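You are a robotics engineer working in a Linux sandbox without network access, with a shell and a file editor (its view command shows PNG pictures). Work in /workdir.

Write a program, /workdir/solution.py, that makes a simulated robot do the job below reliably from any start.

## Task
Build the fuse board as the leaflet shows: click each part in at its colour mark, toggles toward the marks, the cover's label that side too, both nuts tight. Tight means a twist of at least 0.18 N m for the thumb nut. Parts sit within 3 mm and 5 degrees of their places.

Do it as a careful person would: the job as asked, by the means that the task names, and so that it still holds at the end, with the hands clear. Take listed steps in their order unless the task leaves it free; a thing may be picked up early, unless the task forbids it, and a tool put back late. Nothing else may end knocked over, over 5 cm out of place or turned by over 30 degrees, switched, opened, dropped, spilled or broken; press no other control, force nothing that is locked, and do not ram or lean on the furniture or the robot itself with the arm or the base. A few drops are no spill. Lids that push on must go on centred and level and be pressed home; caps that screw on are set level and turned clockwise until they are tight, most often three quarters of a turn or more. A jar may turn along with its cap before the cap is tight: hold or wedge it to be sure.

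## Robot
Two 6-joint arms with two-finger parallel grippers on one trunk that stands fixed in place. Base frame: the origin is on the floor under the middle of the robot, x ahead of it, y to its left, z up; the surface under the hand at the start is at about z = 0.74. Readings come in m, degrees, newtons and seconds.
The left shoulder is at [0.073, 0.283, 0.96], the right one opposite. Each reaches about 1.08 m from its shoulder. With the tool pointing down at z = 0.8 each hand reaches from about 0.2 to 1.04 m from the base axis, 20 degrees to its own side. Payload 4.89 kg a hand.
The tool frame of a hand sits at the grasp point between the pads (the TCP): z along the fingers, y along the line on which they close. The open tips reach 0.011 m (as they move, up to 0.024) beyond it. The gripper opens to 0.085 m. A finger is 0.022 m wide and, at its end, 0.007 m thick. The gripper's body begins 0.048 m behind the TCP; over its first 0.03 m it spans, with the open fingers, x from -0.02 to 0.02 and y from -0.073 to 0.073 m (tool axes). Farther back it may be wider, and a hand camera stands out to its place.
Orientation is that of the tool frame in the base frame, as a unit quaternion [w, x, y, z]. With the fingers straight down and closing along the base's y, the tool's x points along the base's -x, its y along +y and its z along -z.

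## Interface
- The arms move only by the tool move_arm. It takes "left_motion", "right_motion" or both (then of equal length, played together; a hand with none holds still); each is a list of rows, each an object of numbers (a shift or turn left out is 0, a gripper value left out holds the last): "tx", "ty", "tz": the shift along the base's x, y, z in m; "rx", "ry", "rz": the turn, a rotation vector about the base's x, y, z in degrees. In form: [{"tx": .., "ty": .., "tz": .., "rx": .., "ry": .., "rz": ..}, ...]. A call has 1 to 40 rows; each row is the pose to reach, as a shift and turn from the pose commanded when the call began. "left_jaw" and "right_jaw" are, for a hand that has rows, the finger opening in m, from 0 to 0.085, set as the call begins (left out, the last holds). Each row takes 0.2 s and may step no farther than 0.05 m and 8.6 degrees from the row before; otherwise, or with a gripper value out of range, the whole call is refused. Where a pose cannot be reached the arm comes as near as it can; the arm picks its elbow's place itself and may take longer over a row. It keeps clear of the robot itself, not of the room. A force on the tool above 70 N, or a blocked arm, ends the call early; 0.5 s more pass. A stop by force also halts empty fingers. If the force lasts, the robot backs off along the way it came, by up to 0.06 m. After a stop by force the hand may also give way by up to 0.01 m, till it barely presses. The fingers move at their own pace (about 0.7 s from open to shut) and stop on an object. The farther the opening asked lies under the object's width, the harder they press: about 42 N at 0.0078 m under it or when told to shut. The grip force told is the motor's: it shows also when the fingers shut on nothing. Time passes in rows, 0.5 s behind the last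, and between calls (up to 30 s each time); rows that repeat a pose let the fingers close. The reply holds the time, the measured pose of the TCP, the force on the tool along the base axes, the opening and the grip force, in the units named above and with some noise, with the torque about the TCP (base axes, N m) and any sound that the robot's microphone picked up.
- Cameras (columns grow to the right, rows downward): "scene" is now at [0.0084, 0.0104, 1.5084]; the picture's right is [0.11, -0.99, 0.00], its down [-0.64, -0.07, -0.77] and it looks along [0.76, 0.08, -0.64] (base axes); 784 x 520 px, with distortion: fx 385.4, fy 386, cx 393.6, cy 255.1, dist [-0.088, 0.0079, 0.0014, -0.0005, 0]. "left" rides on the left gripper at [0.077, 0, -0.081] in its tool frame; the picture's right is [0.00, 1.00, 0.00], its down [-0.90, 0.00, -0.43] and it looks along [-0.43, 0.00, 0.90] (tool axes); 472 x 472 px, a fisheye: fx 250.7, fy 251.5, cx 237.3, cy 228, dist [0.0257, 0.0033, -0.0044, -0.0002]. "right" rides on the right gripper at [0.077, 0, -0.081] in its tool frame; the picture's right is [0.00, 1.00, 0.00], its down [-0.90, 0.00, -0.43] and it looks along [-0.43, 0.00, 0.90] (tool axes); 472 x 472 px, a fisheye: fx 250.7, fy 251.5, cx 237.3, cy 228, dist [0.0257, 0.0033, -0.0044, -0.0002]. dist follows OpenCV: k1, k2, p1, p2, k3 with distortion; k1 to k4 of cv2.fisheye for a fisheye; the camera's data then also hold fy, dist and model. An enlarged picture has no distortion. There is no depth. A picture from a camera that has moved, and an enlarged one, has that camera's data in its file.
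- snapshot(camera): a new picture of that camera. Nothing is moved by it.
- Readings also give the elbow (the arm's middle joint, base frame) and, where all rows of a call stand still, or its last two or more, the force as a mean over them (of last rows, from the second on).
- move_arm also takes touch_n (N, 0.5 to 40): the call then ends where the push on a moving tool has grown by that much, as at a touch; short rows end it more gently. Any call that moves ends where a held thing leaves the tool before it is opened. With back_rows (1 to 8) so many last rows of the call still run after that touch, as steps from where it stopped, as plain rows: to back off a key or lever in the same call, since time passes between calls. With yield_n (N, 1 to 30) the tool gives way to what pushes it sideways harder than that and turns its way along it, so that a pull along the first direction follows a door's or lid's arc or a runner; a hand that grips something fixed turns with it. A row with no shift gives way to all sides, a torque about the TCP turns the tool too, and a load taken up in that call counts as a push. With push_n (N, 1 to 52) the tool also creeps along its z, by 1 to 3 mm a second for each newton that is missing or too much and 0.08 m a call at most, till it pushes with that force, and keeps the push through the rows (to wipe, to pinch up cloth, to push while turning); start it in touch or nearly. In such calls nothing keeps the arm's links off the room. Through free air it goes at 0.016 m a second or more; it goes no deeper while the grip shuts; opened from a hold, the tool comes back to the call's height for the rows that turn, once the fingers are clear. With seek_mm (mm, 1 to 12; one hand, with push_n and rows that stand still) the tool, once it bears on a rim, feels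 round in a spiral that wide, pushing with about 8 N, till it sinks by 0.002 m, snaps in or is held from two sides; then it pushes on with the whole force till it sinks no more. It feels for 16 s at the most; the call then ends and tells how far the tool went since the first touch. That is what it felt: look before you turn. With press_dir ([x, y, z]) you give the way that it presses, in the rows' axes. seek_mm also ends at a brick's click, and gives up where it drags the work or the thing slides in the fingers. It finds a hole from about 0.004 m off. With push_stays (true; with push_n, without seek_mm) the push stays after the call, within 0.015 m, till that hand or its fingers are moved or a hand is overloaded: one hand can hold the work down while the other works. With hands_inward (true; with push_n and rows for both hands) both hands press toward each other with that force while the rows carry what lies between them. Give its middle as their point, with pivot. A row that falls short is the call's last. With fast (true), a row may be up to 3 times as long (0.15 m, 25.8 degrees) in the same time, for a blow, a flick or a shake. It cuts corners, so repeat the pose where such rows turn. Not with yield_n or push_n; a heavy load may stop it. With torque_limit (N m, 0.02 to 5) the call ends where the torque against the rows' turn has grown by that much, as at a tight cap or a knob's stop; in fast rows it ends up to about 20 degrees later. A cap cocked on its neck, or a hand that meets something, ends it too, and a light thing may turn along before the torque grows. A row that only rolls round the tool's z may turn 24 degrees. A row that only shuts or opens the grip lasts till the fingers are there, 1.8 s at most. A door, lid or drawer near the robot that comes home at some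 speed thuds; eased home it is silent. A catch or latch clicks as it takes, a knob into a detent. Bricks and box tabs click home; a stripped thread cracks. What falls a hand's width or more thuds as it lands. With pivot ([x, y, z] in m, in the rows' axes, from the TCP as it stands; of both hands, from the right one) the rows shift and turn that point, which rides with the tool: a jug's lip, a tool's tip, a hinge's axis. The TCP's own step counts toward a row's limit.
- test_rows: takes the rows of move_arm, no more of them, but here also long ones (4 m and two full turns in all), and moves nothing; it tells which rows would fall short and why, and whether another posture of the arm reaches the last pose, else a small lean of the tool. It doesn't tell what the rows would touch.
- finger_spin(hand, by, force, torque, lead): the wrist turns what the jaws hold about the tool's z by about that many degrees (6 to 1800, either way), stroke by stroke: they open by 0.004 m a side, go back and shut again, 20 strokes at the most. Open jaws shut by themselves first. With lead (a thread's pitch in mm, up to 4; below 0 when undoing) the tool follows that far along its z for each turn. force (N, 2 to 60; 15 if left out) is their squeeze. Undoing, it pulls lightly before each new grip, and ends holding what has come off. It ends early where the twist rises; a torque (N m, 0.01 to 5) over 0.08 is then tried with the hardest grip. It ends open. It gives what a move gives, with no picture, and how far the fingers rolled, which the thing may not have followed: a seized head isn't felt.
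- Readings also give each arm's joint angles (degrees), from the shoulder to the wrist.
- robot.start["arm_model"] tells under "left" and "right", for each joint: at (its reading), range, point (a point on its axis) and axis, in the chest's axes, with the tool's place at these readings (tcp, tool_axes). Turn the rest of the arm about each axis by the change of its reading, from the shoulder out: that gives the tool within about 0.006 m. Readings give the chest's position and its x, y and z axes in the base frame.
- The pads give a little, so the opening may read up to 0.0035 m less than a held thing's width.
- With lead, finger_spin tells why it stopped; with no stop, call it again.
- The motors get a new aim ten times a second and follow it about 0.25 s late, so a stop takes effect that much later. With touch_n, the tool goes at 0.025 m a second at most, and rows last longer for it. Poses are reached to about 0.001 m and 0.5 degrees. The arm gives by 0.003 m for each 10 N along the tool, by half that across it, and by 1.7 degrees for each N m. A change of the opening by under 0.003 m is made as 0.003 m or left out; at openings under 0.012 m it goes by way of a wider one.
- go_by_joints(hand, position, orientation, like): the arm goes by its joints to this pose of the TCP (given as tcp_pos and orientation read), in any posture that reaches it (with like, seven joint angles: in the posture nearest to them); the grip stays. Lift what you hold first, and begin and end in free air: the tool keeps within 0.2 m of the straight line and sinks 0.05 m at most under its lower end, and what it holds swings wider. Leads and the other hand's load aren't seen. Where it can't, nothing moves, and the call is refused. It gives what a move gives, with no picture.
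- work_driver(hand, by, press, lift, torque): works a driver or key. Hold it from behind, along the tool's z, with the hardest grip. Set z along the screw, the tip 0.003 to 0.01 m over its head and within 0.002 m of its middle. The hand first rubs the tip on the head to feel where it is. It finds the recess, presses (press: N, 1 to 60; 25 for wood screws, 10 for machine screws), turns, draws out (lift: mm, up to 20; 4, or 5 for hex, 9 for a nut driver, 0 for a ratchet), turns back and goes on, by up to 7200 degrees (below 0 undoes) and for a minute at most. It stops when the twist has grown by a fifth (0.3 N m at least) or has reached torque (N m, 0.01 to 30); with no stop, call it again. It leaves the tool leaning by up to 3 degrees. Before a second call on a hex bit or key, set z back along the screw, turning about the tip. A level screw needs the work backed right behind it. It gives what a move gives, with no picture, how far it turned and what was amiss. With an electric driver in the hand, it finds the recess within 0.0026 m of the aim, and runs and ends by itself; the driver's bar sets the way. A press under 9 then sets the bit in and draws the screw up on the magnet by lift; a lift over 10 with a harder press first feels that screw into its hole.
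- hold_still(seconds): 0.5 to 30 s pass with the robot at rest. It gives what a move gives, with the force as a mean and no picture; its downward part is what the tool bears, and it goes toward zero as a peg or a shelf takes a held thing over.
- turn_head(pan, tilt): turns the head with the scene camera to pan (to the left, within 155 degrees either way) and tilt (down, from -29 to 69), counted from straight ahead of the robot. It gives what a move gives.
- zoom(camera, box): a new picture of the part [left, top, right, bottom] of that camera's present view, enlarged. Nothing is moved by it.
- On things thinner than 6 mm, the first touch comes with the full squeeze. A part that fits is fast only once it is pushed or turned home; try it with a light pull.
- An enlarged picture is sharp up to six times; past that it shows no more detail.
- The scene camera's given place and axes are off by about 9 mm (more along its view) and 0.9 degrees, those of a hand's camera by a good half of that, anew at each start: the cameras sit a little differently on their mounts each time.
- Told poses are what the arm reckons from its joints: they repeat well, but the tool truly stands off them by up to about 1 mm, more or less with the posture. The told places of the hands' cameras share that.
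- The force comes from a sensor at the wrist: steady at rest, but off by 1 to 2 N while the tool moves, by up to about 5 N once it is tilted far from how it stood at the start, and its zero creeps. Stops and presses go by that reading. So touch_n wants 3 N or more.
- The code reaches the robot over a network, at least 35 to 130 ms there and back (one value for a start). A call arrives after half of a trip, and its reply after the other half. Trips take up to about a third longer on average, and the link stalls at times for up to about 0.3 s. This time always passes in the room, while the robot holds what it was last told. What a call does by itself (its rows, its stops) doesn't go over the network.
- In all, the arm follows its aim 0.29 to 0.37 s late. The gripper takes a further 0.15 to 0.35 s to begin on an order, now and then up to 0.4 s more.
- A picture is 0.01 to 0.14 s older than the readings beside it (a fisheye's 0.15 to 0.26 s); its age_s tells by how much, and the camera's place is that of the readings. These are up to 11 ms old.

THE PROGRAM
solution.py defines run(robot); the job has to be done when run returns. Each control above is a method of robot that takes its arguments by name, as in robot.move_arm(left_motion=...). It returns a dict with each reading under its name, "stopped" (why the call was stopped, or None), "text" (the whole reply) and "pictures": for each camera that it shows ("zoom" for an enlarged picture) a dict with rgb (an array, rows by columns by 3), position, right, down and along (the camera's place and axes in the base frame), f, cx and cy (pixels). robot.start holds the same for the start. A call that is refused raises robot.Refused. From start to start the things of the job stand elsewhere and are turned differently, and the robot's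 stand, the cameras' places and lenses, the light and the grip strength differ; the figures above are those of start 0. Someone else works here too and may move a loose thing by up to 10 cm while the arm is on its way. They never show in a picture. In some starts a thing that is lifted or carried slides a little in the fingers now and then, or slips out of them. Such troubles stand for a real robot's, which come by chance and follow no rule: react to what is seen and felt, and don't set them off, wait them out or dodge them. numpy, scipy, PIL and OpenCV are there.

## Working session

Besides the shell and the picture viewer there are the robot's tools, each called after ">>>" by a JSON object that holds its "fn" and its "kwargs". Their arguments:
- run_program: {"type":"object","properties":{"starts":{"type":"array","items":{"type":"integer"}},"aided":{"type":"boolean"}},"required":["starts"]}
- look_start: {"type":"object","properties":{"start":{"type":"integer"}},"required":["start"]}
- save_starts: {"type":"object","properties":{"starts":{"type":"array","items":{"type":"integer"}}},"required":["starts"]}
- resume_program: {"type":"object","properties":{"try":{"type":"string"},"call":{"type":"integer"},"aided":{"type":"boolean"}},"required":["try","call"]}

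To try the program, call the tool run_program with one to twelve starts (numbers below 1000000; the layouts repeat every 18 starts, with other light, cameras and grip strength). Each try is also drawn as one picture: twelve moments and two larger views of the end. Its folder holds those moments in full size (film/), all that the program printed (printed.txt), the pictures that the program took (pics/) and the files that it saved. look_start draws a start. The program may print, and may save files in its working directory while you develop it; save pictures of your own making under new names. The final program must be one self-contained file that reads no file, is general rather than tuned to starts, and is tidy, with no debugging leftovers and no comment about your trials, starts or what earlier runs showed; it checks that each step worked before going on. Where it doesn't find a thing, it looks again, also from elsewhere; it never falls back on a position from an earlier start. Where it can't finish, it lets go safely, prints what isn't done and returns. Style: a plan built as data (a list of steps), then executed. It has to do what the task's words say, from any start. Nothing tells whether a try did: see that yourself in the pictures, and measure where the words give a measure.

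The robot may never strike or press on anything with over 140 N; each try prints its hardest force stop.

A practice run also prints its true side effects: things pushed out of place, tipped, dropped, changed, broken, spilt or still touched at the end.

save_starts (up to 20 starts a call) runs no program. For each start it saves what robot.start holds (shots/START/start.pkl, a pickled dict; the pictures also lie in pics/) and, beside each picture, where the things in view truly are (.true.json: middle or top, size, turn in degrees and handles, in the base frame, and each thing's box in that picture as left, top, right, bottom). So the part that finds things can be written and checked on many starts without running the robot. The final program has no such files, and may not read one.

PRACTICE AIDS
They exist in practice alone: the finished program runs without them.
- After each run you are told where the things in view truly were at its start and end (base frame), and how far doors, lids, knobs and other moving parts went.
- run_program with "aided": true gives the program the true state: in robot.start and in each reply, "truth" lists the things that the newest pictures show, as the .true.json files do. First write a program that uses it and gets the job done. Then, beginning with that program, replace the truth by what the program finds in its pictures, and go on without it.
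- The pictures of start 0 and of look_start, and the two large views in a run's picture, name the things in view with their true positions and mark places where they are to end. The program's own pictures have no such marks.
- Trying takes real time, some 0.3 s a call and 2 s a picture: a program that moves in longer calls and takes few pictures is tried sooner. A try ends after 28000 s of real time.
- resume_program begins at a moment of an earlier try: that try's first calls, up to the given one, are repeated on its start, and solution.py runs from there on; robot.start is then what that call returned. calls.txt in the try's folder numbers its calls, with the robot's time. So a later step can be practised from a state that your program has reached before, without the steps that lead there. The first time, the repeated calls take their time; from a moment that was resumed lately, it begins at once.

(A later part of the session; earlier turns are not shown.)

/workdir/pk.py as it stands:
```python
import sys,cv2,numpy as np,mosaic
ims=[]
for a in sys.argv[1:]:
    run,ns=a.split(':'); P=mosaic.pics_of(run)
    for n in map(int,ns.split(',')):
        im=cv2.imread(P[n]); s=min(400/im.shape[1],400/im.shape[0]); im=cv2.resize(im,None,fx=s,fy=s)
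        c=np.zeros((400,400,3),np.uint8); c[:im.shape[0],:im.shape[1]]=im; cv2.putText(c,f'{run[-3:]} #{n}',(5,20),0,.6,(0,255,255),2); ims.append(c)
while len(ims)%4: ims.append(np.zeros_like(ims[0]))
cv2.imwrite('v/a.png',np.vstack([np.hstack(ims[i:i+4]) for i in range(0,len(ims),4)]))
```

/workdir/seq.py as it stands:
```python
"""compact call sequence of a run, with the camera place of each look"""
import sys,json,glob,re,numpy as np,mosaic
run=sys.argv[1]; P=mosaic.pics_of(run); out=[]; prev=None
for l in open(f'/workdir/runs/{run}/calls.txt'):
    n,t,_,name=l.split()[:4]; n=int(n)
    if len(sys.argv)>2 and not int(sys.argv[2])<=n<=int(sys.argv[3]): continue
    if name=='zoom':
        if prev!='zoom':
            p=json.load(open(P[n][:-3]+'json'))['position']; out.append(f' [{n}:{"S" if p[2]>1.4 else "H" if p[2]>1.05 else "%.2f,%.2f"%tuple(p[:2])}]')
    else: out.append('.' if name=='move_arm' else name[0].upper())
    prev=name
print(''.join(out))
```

View /workdir/v/a.png

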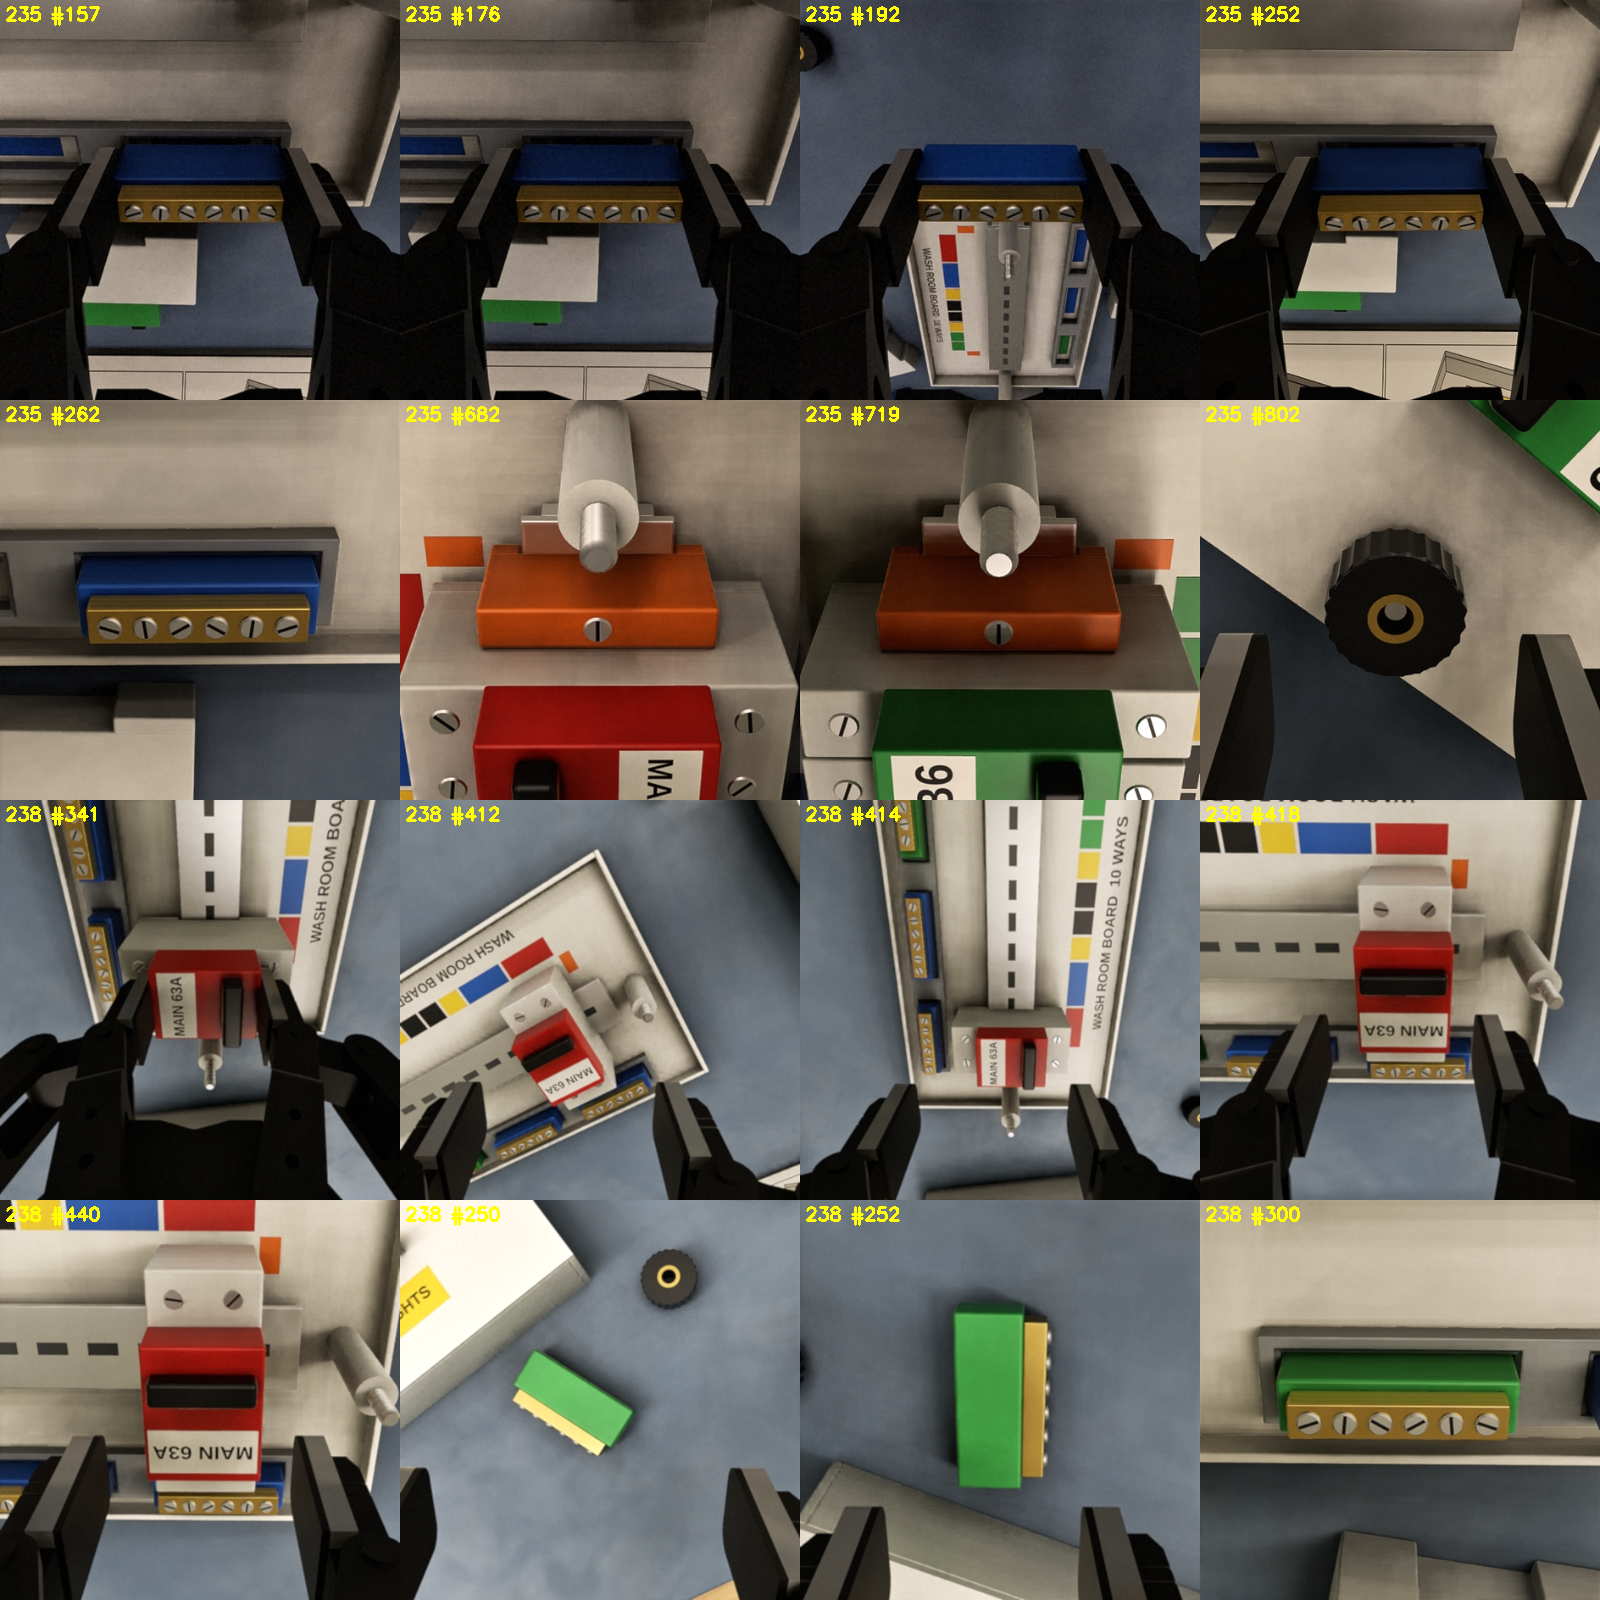

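>>> {"fn": "run_program", "kwargs": {"starts": [248,250,252,259,263,269]}}

```text
start 248: the program ran to its end; ended at 1621 s after 762 calls; force stops 0; side effects: none; picture: runs/032_start248/film.png
truly, at the start (base frame, m): fuse board cover middle [0.745, 0.466, 0.769], turned 25.0 degrees; main switch middle [0.738, -0.186, 0.758], turned 2.0 degrees; trip switch middle [0.732, -0.422, 0.758], turned 92.0 degrees; yellow breaker middle [0.852, -0.068, 0.749], turned -14.0 degrees; black breaker middle [0.625, -0.173, 0.749], turned 111.0 degrees; black breaker middle [0.845, -0.284, 0.749], turned 38.0 degrees; yellow breaker middle [0.682, -0.328, 0.749], turned -88.0 degrees; green breaker middle [0.939, -0.389, 0.749], turned 96.0 degrees; green breaker middle [0.563, -0.361, 0.749], turned 103.0 degrees; end stop middle [0.828, -0.173, 0.745], turned 173.0 degrees; thumb nut middle [0.653, 0.277, 0.748], turned -178.0 degrees; end stop middle [0.62, -0.254, 0.745], turned 94.0 degrees; thumb nut middle [0.524, 0.156, 0.748], turned 16.0 degrees; neutral bar middle [0.529, -0.041, 0.747], turned -64.0 degrees; neutral bar middle [0.589, -0.052, 0.747], turned 93.0 degrees; earth bar middle [0.526, 0.335, 0.747], turned 87.0 degrees
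truly, at the end (base frame, m): fuse board cover middle [0.72, 0.051, 0.784], turned -89.0 degrees; main switch middle [0.718, 0.124, 0.784], turned -89.0 degrees; trip switch middle [0.719, 0.088, 0.784], turned -89.0 degrees; yellow breaker middle [0.721, 0.007, 0.784], turned -89.0 degrees; black breaker middle [0.72, 0.043, 0.784], turned -89.0 degrees; black breaker middle [0.721, 0.025, 0.784], turned -89.0 degrees; yellow breaker middle [0.72, 0.061, 0.784], turned -89.0 degrees; green breaker middle [0.721, -0.011, 0.784], turned -89.0 degrees; green breaker middle [0.721, -0.029, 0.784], turned -89.0 degrees; end stop middle [0.721, -0.043, 0.765], turned 91.0 degrees; thumb nut middle [0.717, 0.179, 0.806], turned 53.0 degrees; end stop middle [0.718, 0.147, 0.765], turned -89.0 degrees; thumb nut middle [0.722, -0.075, 0.806], turned -108.0 degrees; neutral bar middle [0.782, 0.053, 0.758], turned 91.0 degrees; neutral bar middle [0.781, 0.129, 0.758], turned 91.0 degrees; earth bar middle [0.784, -0.023, 0.758], turned -89.0 degrees
fitted: neutral bar
fitted: neutral bar
fitted: earth bar
fitted: main switch
fitted: trip switch
yellow breaker: the fingers did not close on it
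fitted: yellow breaker
fitted: black breaker
fitted: black breaker
fitted: yellow breaker
fitted: green breaker
fitted: green breaker
fitted: end stop
fitted: end stop
fitted: cover
fitted: thumb nut
fitted: thumb nut

start 250: the program ran to its end; ended at 1934 s after 1049 calls; force stops 1, the hardest at 70 N; side effects: none; picture: runs/032_start250/film.png
truly, at the start (base frame, m): fuse board cover middle [0.728, 0.457, 0.769], turned -82.0 degrees; main switch middle [0.745, -0.117, 0.758], turned -148.0 degrees; trip switch middle [0.537, -0.301, 0.758], turned 82.0 degrees; yellow breaker middle [0.832, -0.255, 0.749], turned -168.0 degrees; black breaker middle [0.532, -0.405, 0.749], turned 128.0 degrees; black breaker middle [0.615, -0.217, 0.749], turned 147.0 degrees; yellow breaker middle [0.639, -0.367, 0.749], turned -10.0 degrees; green breaker middle [0.822, -0.064, 0.749], turned -174.0 degrees; green breaker middle [0.717, -0.233, 0.749], turned -46.0 degrees; end stop middle [0.691, -0.334, 0.745], turned -126.0 degrees; thumb nut middle [0.58, 0.414, 0.748], turned 38.0 degrees; end stop middle [0.791, -0.418, 0.745], turned 76.0 degrees; thumb nut middle [0.543, 0.33, 0.748], turned -168.0 degrees; neutral bar middle [0.496, 0.02, 0.747], turned -102.0 degrees; neutral bar middle [0.616, -0.128, 0.747], turned -180.0 degrees; earth bar middle [0.529, -0.117, 0.747], turned -164.0 degrees
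truly, at the end (base frame, m): fuse board cover middle [0.67, 0.101, 0.784], turned -89.0 degrees; main switch middle [0.67, 0.173, 0.784], turned -90.0 degrees; trip switch middle [0.67, 0.138, 0.784], turned -90.0 degrees; yellow breaker middle [0.67, 0.11, 0.784], turned -90.0 degrees; black breaker middle [0.671, 0.074, 0.784], turned -90.0 degrees; black breaker middle [0.671, 0.092, 0.784], turned -90.0 degrees; yellow breaker middle [0.671, 0.056, 0.784], turned -90.0 degrees; green breaker middle [0.671, 0.02, 0.784], turned -90.0 degrees; green breaker middle [0.671, 0.038, 0.784], turned -90.0 degrees; end stop middle [0.67, 0.196, 0.765], turned 91.0 degrees; thumb nut middle [0.67, 0.228, 0.806], turned -124.0 degrees; end stop middle [0.671, 0.006, 0.765], turned 90.0 degrees; thumb nut middle [0.671, -0.026, 0.806], turned -2.0 degrees; neutral bar middle [0.734, 0.101, 0.758], turned 90.0 degrees; neutral bar middle [0.733, 0.177, 0.758], turned 90.0 degrees; earth bar middle [0.734, 0.025, 0.758], turned -90.0 degrees
neutral bar: it does not click
fitted: neutral bar
fitted: neutral bar
fitted: earth bar
fitted: main switch
trip switch: the fingers did not close on it
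fitted: trip switch
yellow breaker: it has slid too far in the fingers
yellow breaker: the right hand did not arrive (stopped in row 1 (right hand): the held thing left the tool; the commanded pose is now the measured one)
fitted: yellow breaker
fitted: black breaker
fitted: black breaker
fitted: yellow breaker
fitted: green breaker
fitted: green breaker
fitted: end stop
fitted: end stop
cover: the left hand did not arrive (stopped in row 4 (left hand): the held thing left the tool; the commanded pose is now the measured one)
fitted: cover
fitted: thumb nut
thumb nut: the thumb nut is not where it was
fitted: thumb nut

start 252: the program ran to its end; ended at 1729 s after 833 calls; force stops 1, the hardest at 70 N; side effects: none; picture: runs/032_start252/film.png
truly, at the start (base frame, m): fuse board cover middle [0.817, 0.399, 0.769], turned -103.0 degrees; main switch middle [0.925, -0.013, 0.758], turned -56.0 degrees; trip switch middle [0.885, -0.409, 0.758], turned 57.0 degrees; yellow breaker middle [0.919, -0.131, 0.749], turned -169.0 degrees; black breaker middle [0.703, -0.459, 0.749], turned -164.0 degrees; black breaker middle [0.55, -0.288, 0.749], turned -144.0 degrees; yellow breaker middle [0.687, -0.257, 0.749], turned -144.0 degrees; green breaker middle [1.028, -0.231, 0.749], turned 89.0 degrees; green breaker middle [0.618, -0.084, 0.749], turned -138.0 degrees; end stop middle [0.586, -0.165, 0.745], turned 130.0 degrees; thumb nut middle [0.599, 0.352, 0.748], turned -37.0 degrees; end stop middle [0.586, 0.055, 0.745], turned 107.0 degrees; thumb nut middle [0.582, 0.151, 0.748], turned 35.0 degrees; neutral bar middle [0.912, 0.134, 0.747], turned 145.0 degrees; neutral bar middle [0.73, -0.157, 0.747], turned -134.0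 degrees; earth bar middle [0.661, 0.25, 0.747], turned -107.0 degrees
truly, at the end (base frame, m): fuse board cover middle [0.769, 0.05, 0.784], turned -90.0 degrees; main switch middle [0.769, 0.123, 0.784], turned -90.0 degrees; trip switch middle [0.77, 0.086, 0.784], turned -90.0 degrees; yellow breaker middle [0.77, 0.005, 0.784], turned -90.0 degrees; black breaker middle [0.77, 0.041, 0.784], turned -90.0 degrees; black breaker middle [0.77, 0.023, 0.785], turned -90.0 degrees; yellow breaker middle [0.77, 0.059, 0.784], turned -90.0 degrees; green breaker middle [0.77, -0.031, 0.784], turned -90.0 degrees; green breaker middle [0.77, -0.013, 0.784], turned -90.0 degrees; end stop middle [0.769, 0.145, 0.765], turned 90.0 degrees; thumb nut middle [0.77, -0.077, 0.806], turned 48.0 degrees; end stop middle [0.77, -0.045, 0.765], turned -89.0 degrees; thumb nut middle [0.769, 0.177, 0.806], turned -106.0 degrees; neutral bar middle [0.833, 0.05, 0.758], turned 90.0 degrees; neutral bar middle [0.832, 0.126, 0.758], turned -90.0 degrees; earth bar middle [0.833, -0.026, 0.758], turned 90.0 degrees
fitted: neutral bar
fitted: neutral bar
fitted: earth bar
fitted: main switch
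trip switch: the fingers did not close on it
fitted: trip switch
fitted: yellow breaker
fitted: black breaker
fitted: black breaker
fitted: yellow breaker
fitted: green breaker
fitted: green breaker
end stop: the left hand did not arrive (stopped in row 1 (left hand): the force on the tool changed by as much as was asked; the commanded pose now lies on the row's line, as far along as the tool got)
fitted: end stop
fitted: end stop
fitted: cover
fitted: thumb nut
fitted: thumb nut

start 259: the program ran to its end; ended at 1412 s after 671 calls; force stops 0; side effects: none; picture: runs/032_start259/film.png
truly, at the start (base frame, m): fuse board cover middle [0.766, 0.38, 0.769], turned 97.0 degrees; main switch middle [0.788, -0.384, 0.758], turned 66.0 degrees; trip switch middle [0.601, -0.553, 0.758], turned -86.0 degrees; yellow breaker middle [1.005, -0.316, 0.749], turned 149.0 degrees; black breaker middle [0.756, -0.263, 0.749], turned -177.0 degrees; black breaker middle [0.68, -0.236, 0.749], turned 96.0 degrees; yellow breaker middle [0.607, -0.407, 0.749], turned 163.0 degrees; green breaker middle [0.859, -0.24, 0.749], turned 162.0 degrees; green breaker middle [0.566, -0.12, 0.749], turned -151.0 degrees; end stop middle [0.578, -0.251, 0.745], turned 18.0 degrees; thumb nut middle [0.637, 0.192, 0.748], turned 43.0 degrees; end stop middle [0.749, -0.498, 0.745], turned 87.0 degrees; thumb nut middle [0.615, 0.095, 0.748], turned 151.0 degrees; neutral bar middle [0.638, 0.013, 0.747], turned 73.0 degrees; neutral bar middle [0.656, -0.111, 0.747], turned 89.0 degrees; earth bar middle [0.863, 0.169, 0.747], turned -60.0 degrees
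truly, at the end (base frame, m): fuse board cover middle [0.77, -0.049, 0.784], turned -90.0 degrees; main switch middle [0.77, 0.022, 0.784], turned -90.0 degrees; trip switch middle [0.77, -0.014, 0.784], turned -90.0 degrees; yellow breaker middle [0.77, -0.041, 0.784], turned -90.0 degrees; black breaker middle [0.769, -0.059, 0.784], turned -90.0 degrees; black breaker middle [0.77, -0.077, 0.784], turned -90.0 degrees; yellow breaker middle [0.77, -0.095, 0.784], turned -90.0 degrees; green breaker middle [0.769, -0.113, 0.784], turned -90.0 degrees; green breaker middle [0.77, -0.131, 0.784], turned -90.0 degrees; end stop middle [0.769, -0.145, 0.765], turned -90.0 degrees; thumb nut middle [0.77, 0.077, 0.806], turned -109.0 degrees; thumb nut middle [0.769, -0.177, 0.806], turned 16.0 degrees; neutral bar middle [0.833, -0.05, 0.758], turned 90.0 degrees; neutral bar middle [0.833, 0.026, 0.758], turned 90.0 degrees; earth bar middle [0.832, -0.126, 0.758], turned -90.0 degrees
fitted: neutral bar
fitted: neutral bar
fitted: earth bar
fitted: main switch
fitted: trip switch
fitted: yellow breaker
fitted: black breaker
fitted: black breaker
fitted: yellow breaker
fitted: green breaker
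fitted: green breaker
fitted: end stop
fitted: end stop
fitted: cover
fitted: thumb nut
fitted: thumb nut

start 263: the program ran to its end; ended at 1578 s after 850 calls; force stops 0; side effects: none; picture: runs/032_start263/film.png
truly, at the start (base frame, m): fuse board cover middle [0.69, 0.219, 0.769], turned -92.0 degrees; main switch middle [0.784, -0.118, 0.758], turned -71.0 degrees; trip switch middle [0.474, -0.444, 0.758], turned 152.0 degrees; yellow breaker middle [0.788, -0.384, 0.749], turned 174.0 degrees; black breaker middle [0.785, -0.514, 0.749], turned -131.0 degrees; black breaker middle [0.781, -0.244, 0.749], turned 125.0 degrees; yellow breaker middle [0.664, -0.328, 0.749], turned 89.0 degrees; green breaker middle [0.449, -0.566, 0.749], turned -8.0 degrees; green breaker middle [0.599, -0.592, 0.749], turned 157.0 degrees; end stop middle [0.488, -0.297, 0.745], turned -39.0 degrees; thumb nut middle [0.521, 0.167, 0.748], turned -168.0 degrees; end stop middle [0.585, -0.447, 0.745], turned 162.0 degrees; thumb nut middle [0.449, 0.171, 0.748], turned -24.0 degrees; neutral bar middle [0.473, -0.19, 0.747], turned 132.0 degrees; neutral bar middle [0.451, -0.075, 0.747], turned 159.0 degrees; earth bar middle [0.473, 0.007, 0.747], turned -110.0 degrees
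truly, at the end (base frame, m): fuse board cover middle [0.619, -0.1, 0.784], turned -90.0 degrees; main switch middle [0.619, -0.028, 0.784], turned -90.0 degrees; trip switch middle [0.619, -0.064, 0.784], turned -90.0 degrees; yellow breaker middle [0.619, -0.145, 0.784], turned -90.0 degrees; black breaker middle [0.619, -0.109, 0.784], turned -90.0 degrees; black breaker middle [0.619, -0.127, 0.784], turned -90.0 degrees; yellow breaker middle [0.619, -0.091, 0.784], turned -90.0 degrees; green breaker middle [0.62, -0.181, 0.784], turned -90.0 degrees; green breaker middle [0.619, -0.163, 0.784], turned -90.0 degrees; end stop middle [0.62, -0.195, 0.765], turned -90.0 degrees; thumb nut middle [0.619, 0.027, 0.806], turned 6.0 degrees; end stop middle [0.619, -0.005, 0.765], turned -90.0 degrees; thumb nut middle [0.62, -0.227, 0.806], turned -154.0 degrees; neutral bar middle [0.682, -0.1, 0.758], turned 90.0 degrees; neutral bar middle [0.682, -0.024, 0.758], turned 90.0 degrees; earth bar middle [0.683, -0.176, 0.758], turned -90.0 degrees
fitted: neutral bar
fitted: neutral bar
fitted: earth bar
main switch: the fingers did not close on it
main switch: the right hand did not arrive (stopped in row 4 (right hand): the held thing left the tool; the commanded pose is now the measured one)
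fitted: main switch
fitted: trip switch
yellow breaker: the right hand did not arrive (stopped in row 5 (right hand): the held thing left the tool; the commanded pose is now the measured one)
fitted: yellow breaker
fitted: black breaker
fitted: black breaker
fitted: yellow breaker
green breaker: the right hand did not arrive (stopped in row 15 (right hand): the held thing left the tool; the commanded pose is now the measured one)
fitted: green breaker
fitted: green breaker
fitted: end stop
fitted: end stop
fitted: cover
fitted: thumb nut
fitted: thumb nut

start 269: the program ran to its end; ended at 1391 s after 686 calls; force stops 0; side effects: none; picture: runs/032_start269/film.png
truly, at the start (base frame, m): fuse board cover middle [0.819, 0.276, 0.769], turned -88.0 degrees; main switch middle [0.601, -0.268, 0.758], turned 113.0 degrees; trip switch middle [0.649, -0.432, 0.758], turned 26.0 degrees; yellow breaker middle [0.889, -0.208, 0.749], turned 179.0 degrees; black breaker middle [0.613, -0.353, 0.749], turned 99.0 degrees; black breaker middle [0.643, -0.535, 0.749], turned 116.0 degrees; yellow breaker middle [0.803, -0.283, 0.749], turned -33.0 degrees; green breaker middle [0.741, -0.363, 0.749], turned -111.0 degrees; green breaker middle [0.927, -0.362, 0.749], turned -63.0 degrees; end stop middle [0.753, -0.561, 0.745], turned 39.0 degrees; thumb nut middle [0.671, 0.131, 0.748], turned -95.0 degrees; end stop middle [0.899, -0.456, 0.745], turned -170.0 degrees; thumb nut middle [0.592, 0.021, 0.748], turned 137.0 degrees; neutral bar middle [0.587, 0.31, 0.747], turned -38.0 degrees; neutral bar middle [0.592, -0.056, 0.747], turned -114.0 degrees; earth bar middle [0.562, -0.172, 0.747], turned -70.0 degrees
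truly, at the end (base frame, m): fuse board cover middle [0.721, -0.051, 0.784], turned -90.0 degrees; main switch middle [0.721, 0.022, 0.784], turned -90.0 degrees; trip switch middle [0.721, -0.014, 0.784], turned -90.0 degrees; yellow breaker middle [0.722, -0.095, 0.784], turned -90.0 degrees; black breaker middle [0.721, -0.077, 0.784], turned -90.0 degrees; black breaker middle [0.722, -0.059, 0.784], turned -90.0 degrees; yellow breaker middle [0.722, -0.041, 0.784], turned -90.0 degrees; green breaker middle [0.722, -0.113, 0.784], turned -90.0 degrees; green breaker middle [0.722, -0.131, 0.784], turned -90.0 degrees; end stop middle [0.721, 0.045, 0.765], turned -90.0 degrees; thumb nut middle [0.721, 0.077, 0.806], turned 53.0 degrees; end stop middle [0.721, -0.145, 0.765], turned 90.0 degrees; thumb nut middle [0.721, -0.177, 0.806], turned -8.0 degrees; neutral bar middle [0.784, 0.026, 0.758], turned -90.0 degrees; neutral bar middle [0.784, -0.05, 0.758], turned -90.0 degrees; earth bar middle [0.784, -0.126, 0.758], turned -90.0 degrees
fitted: neutral bar
fitted: neutral bar
fitted: earth bar
fitted: main switch
fitted: trip switch
fitted: yellow breaker
fitted: black breaker
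fitted: black breaker
fitted: yellow breaker
fitted: green breaker
fitted: green breaker
fitted: end stop
fitted: end stop
fitted: cover
fitted: thumb nut
fitted: thumb nut
```

```bash
cd /workdir && python3 seq.py 032_start252 430 620 | fold -w 220; echo; python3 seq.py 032_start259 500 680 | fold -w 220; python3 - <<'EOF'
import glob,cv2,numpy as np
ims=[]
for r in sorted(glob.glob('runs/03[12]_*')):
    im=cv2.imread(sorted(glob.glob(r+'/film/*.png'))[-1]); h,w=im.shape[:2]
    im=cv2.resize(im[:int(h*.8),int(w*.12):int(w*.88)],(480,336),interpolation=cv2.INTER_AREA); cv2.putText(im,r[-3:],(5,22),0,.7,(0,255,255),2); ims.append(im)
cv2.imwrite('v/b.png',np.vstack([np.hstack(ims[i:i+4]) for i in range(0,12,4)]))
EOF
```

```text
 [430:0.77,-0.04]. [434:0.77,-0.05]........ [443:0.77,-0.04]. [445:0.59,-0.30]. [447:0.59,-0.30]..... [453:0.59,-0.21]..... [459:0.64,-0.21]..... [465:0.77,-0.06]. [471:0.77,-0.06]....... [479:0.77,-0.06]. [481:0.78,-0.1
6]..... [487:0.72,-0.19]...... [494:0.72,-0.13]...... [501:0.77,-0.08]. [507:0.77,-0.08]........... [519:0.77,-0.08]. [521:0.92,-0.23]..... [527:0.67,-0.17]..... [533:0.51,-0.18]..... [539:0.82,-0.20]...... [546:0.82,-0.
13]...... [553:0.77,-0.10]. [559:0.77,-0.10]........... [571:0.77,-0.10]. [573:0.72,-0.27]..... [579:0.59,-0.21]..... [585:0.63,-0.21]..... [591:0.77,-0.12]. [597:0.77,-0.12]............ [610:0.77,-0.11]. [612:0.51,-0.07
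]. [614:0.51,-0.07]..... [620:0.67,-0.18]

.... [504:0.77,-0.22]. [508:0.77,-0.22]........ [517:0.77,-0.21].. [520:0.75,-0.38]..... [526:0.70,-0.33]..... [532:0.70,-0.21]..... [538:0.77,0.14]. [544:0.77,0.14]........ [553:0.77,0.14]. [555:0.61,-0.24]. [557:0.62,-
0.24]..... [563:0.49,-0.05]..... [569:0.53,-0.05]..... [575:0.77,-0.24]. [581:0.77,-0.24]....... [589:0.77,-0.24].. [592:0.78,0.31]...... [602:0.77,0.03]. [611:0.77,0.03]...... [621:0.77,0.03].. [627:0.57,0.15]..... [633
:0.77,0.15]. [639:0.77,0.15]...FFFF. [648:0.74,0.14]. [650:0.53,0.08]. [652:0.54,0.08]..... [658:0.77,-0.10]. [662:0.77,-0.10]..FFFF. [670:0.73,-0.11].
```

View /workdir/v/b.png

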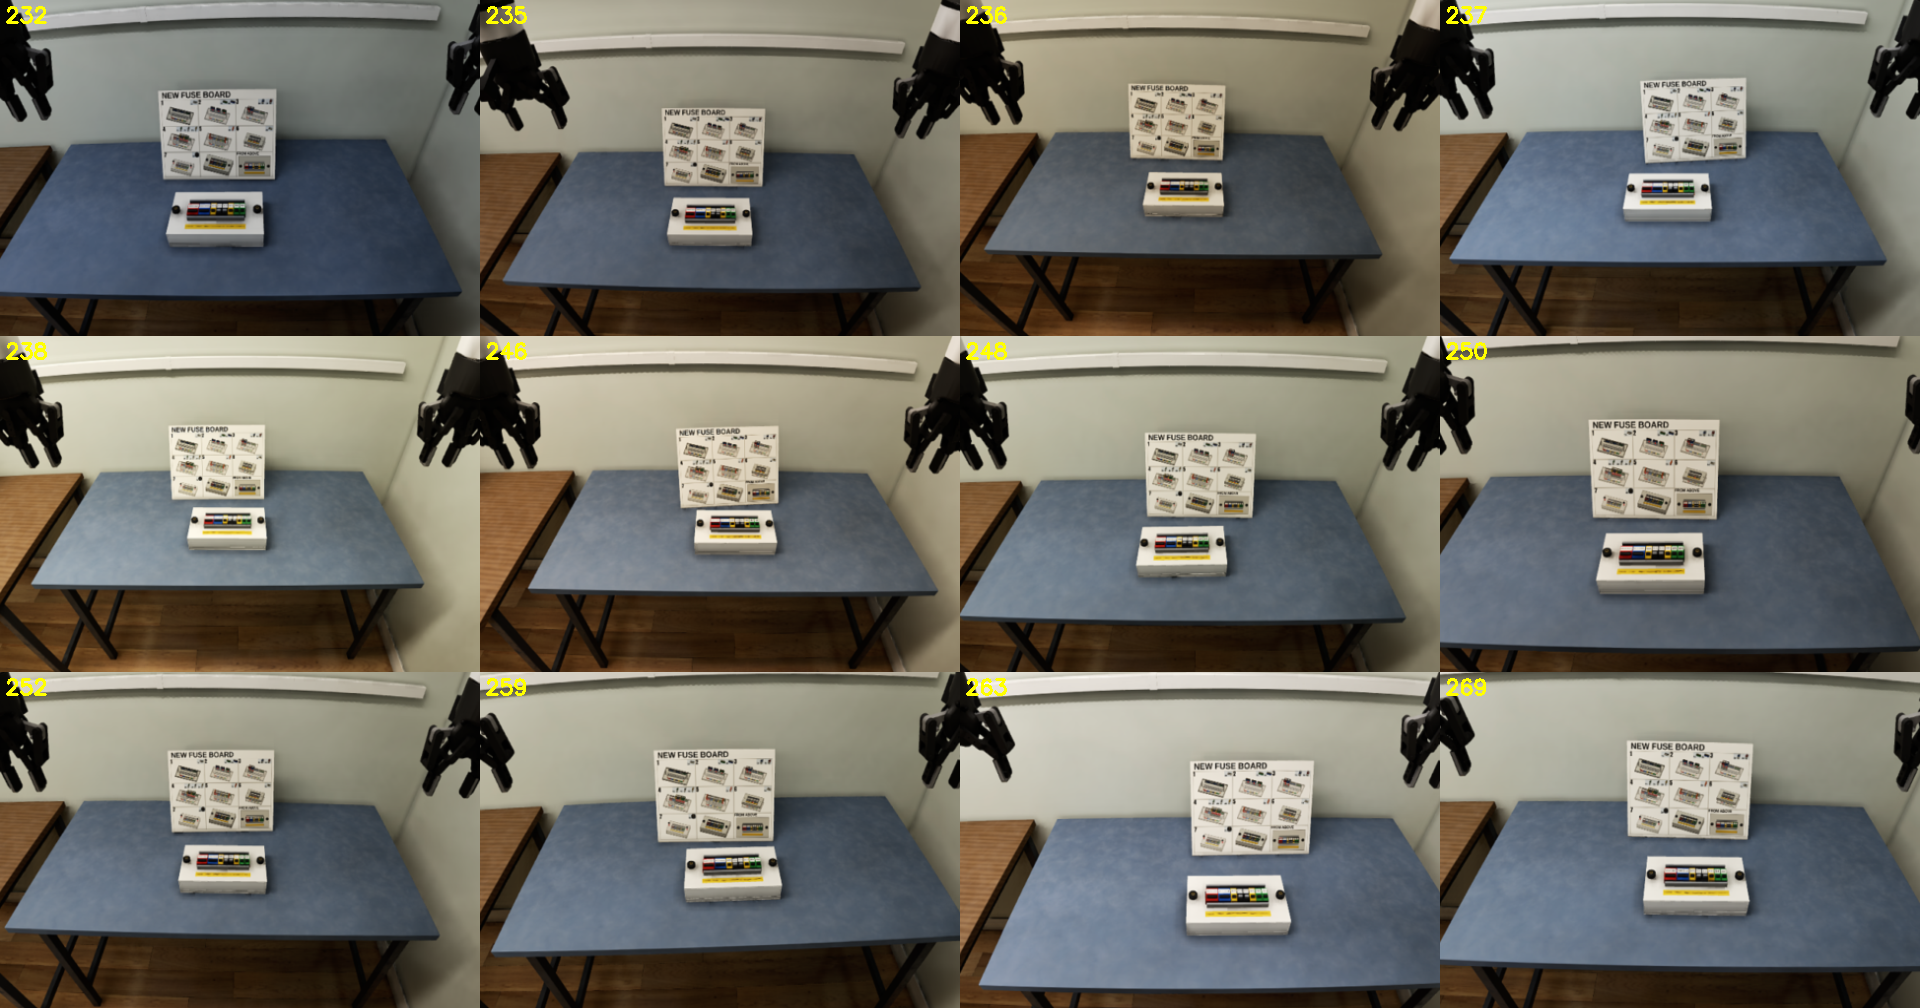

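```bash
cd /workdir && python3 pk.py 032_start252:443,479,519,610 032_start259:553,589,648,670; cmp solution.py sol_031.py && cmp solution.py runs/032_start269/solution.py && echo same; grep -n -i -E "open\(|pickle|import |truth|debug|start [0-9]|trial|TODO" solution.py; awk 'length>130' solution.py | wc -l; grep -c "left the tool" runs/03[12]_*/printed.txt
```

```text
same
7:import copy
8:import functools
9:import itertools
10:from collections import namedtuple
12:import cv2
13:import numpy as np
14:from scipy.ndimage import gaussian_filter
15:from scipy.optimize import least_squares
16:from scipy.spatial.transform import Rotation
0
runs/031_start232/printed.txt:0
runs/031_start235/printed.txt:0
runs/031_start236/printed.txt:0
runs/031_start237/printed.txt:0
runs/031_start238/printed.txt:0
runs/031_start246/printed.txt:0
runs/032_start248/printed.txt:0
runs/032_start250/printed.txt:2
runs/032_start252/printed.txt:0
runs/032_start259/printed.txt:0
runs/032_start263/printed.txt:3
runs/032_start269/printed.txt:0
```

View /workdir/v/a.png

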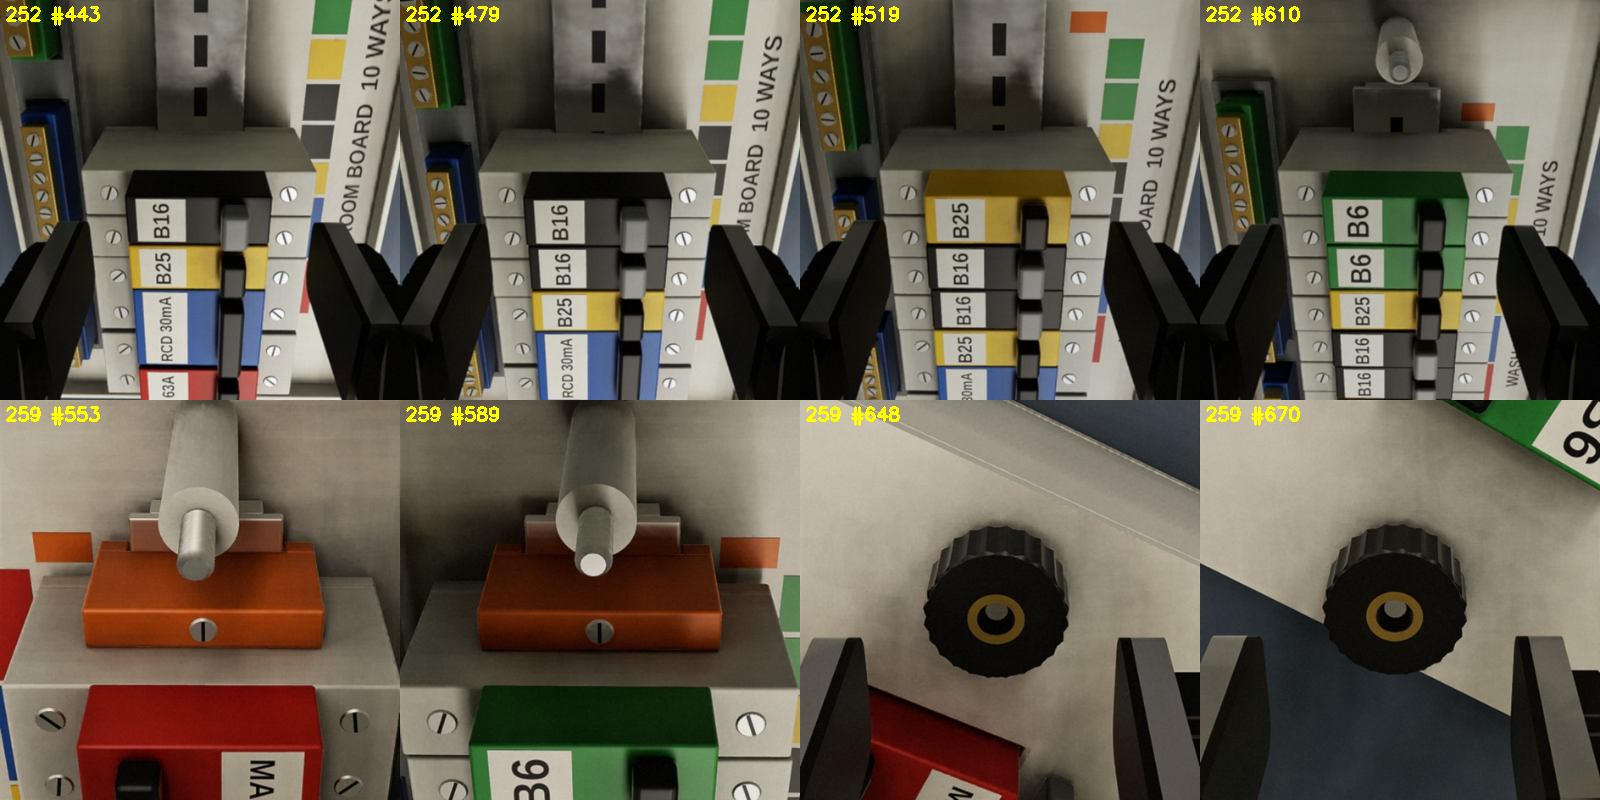

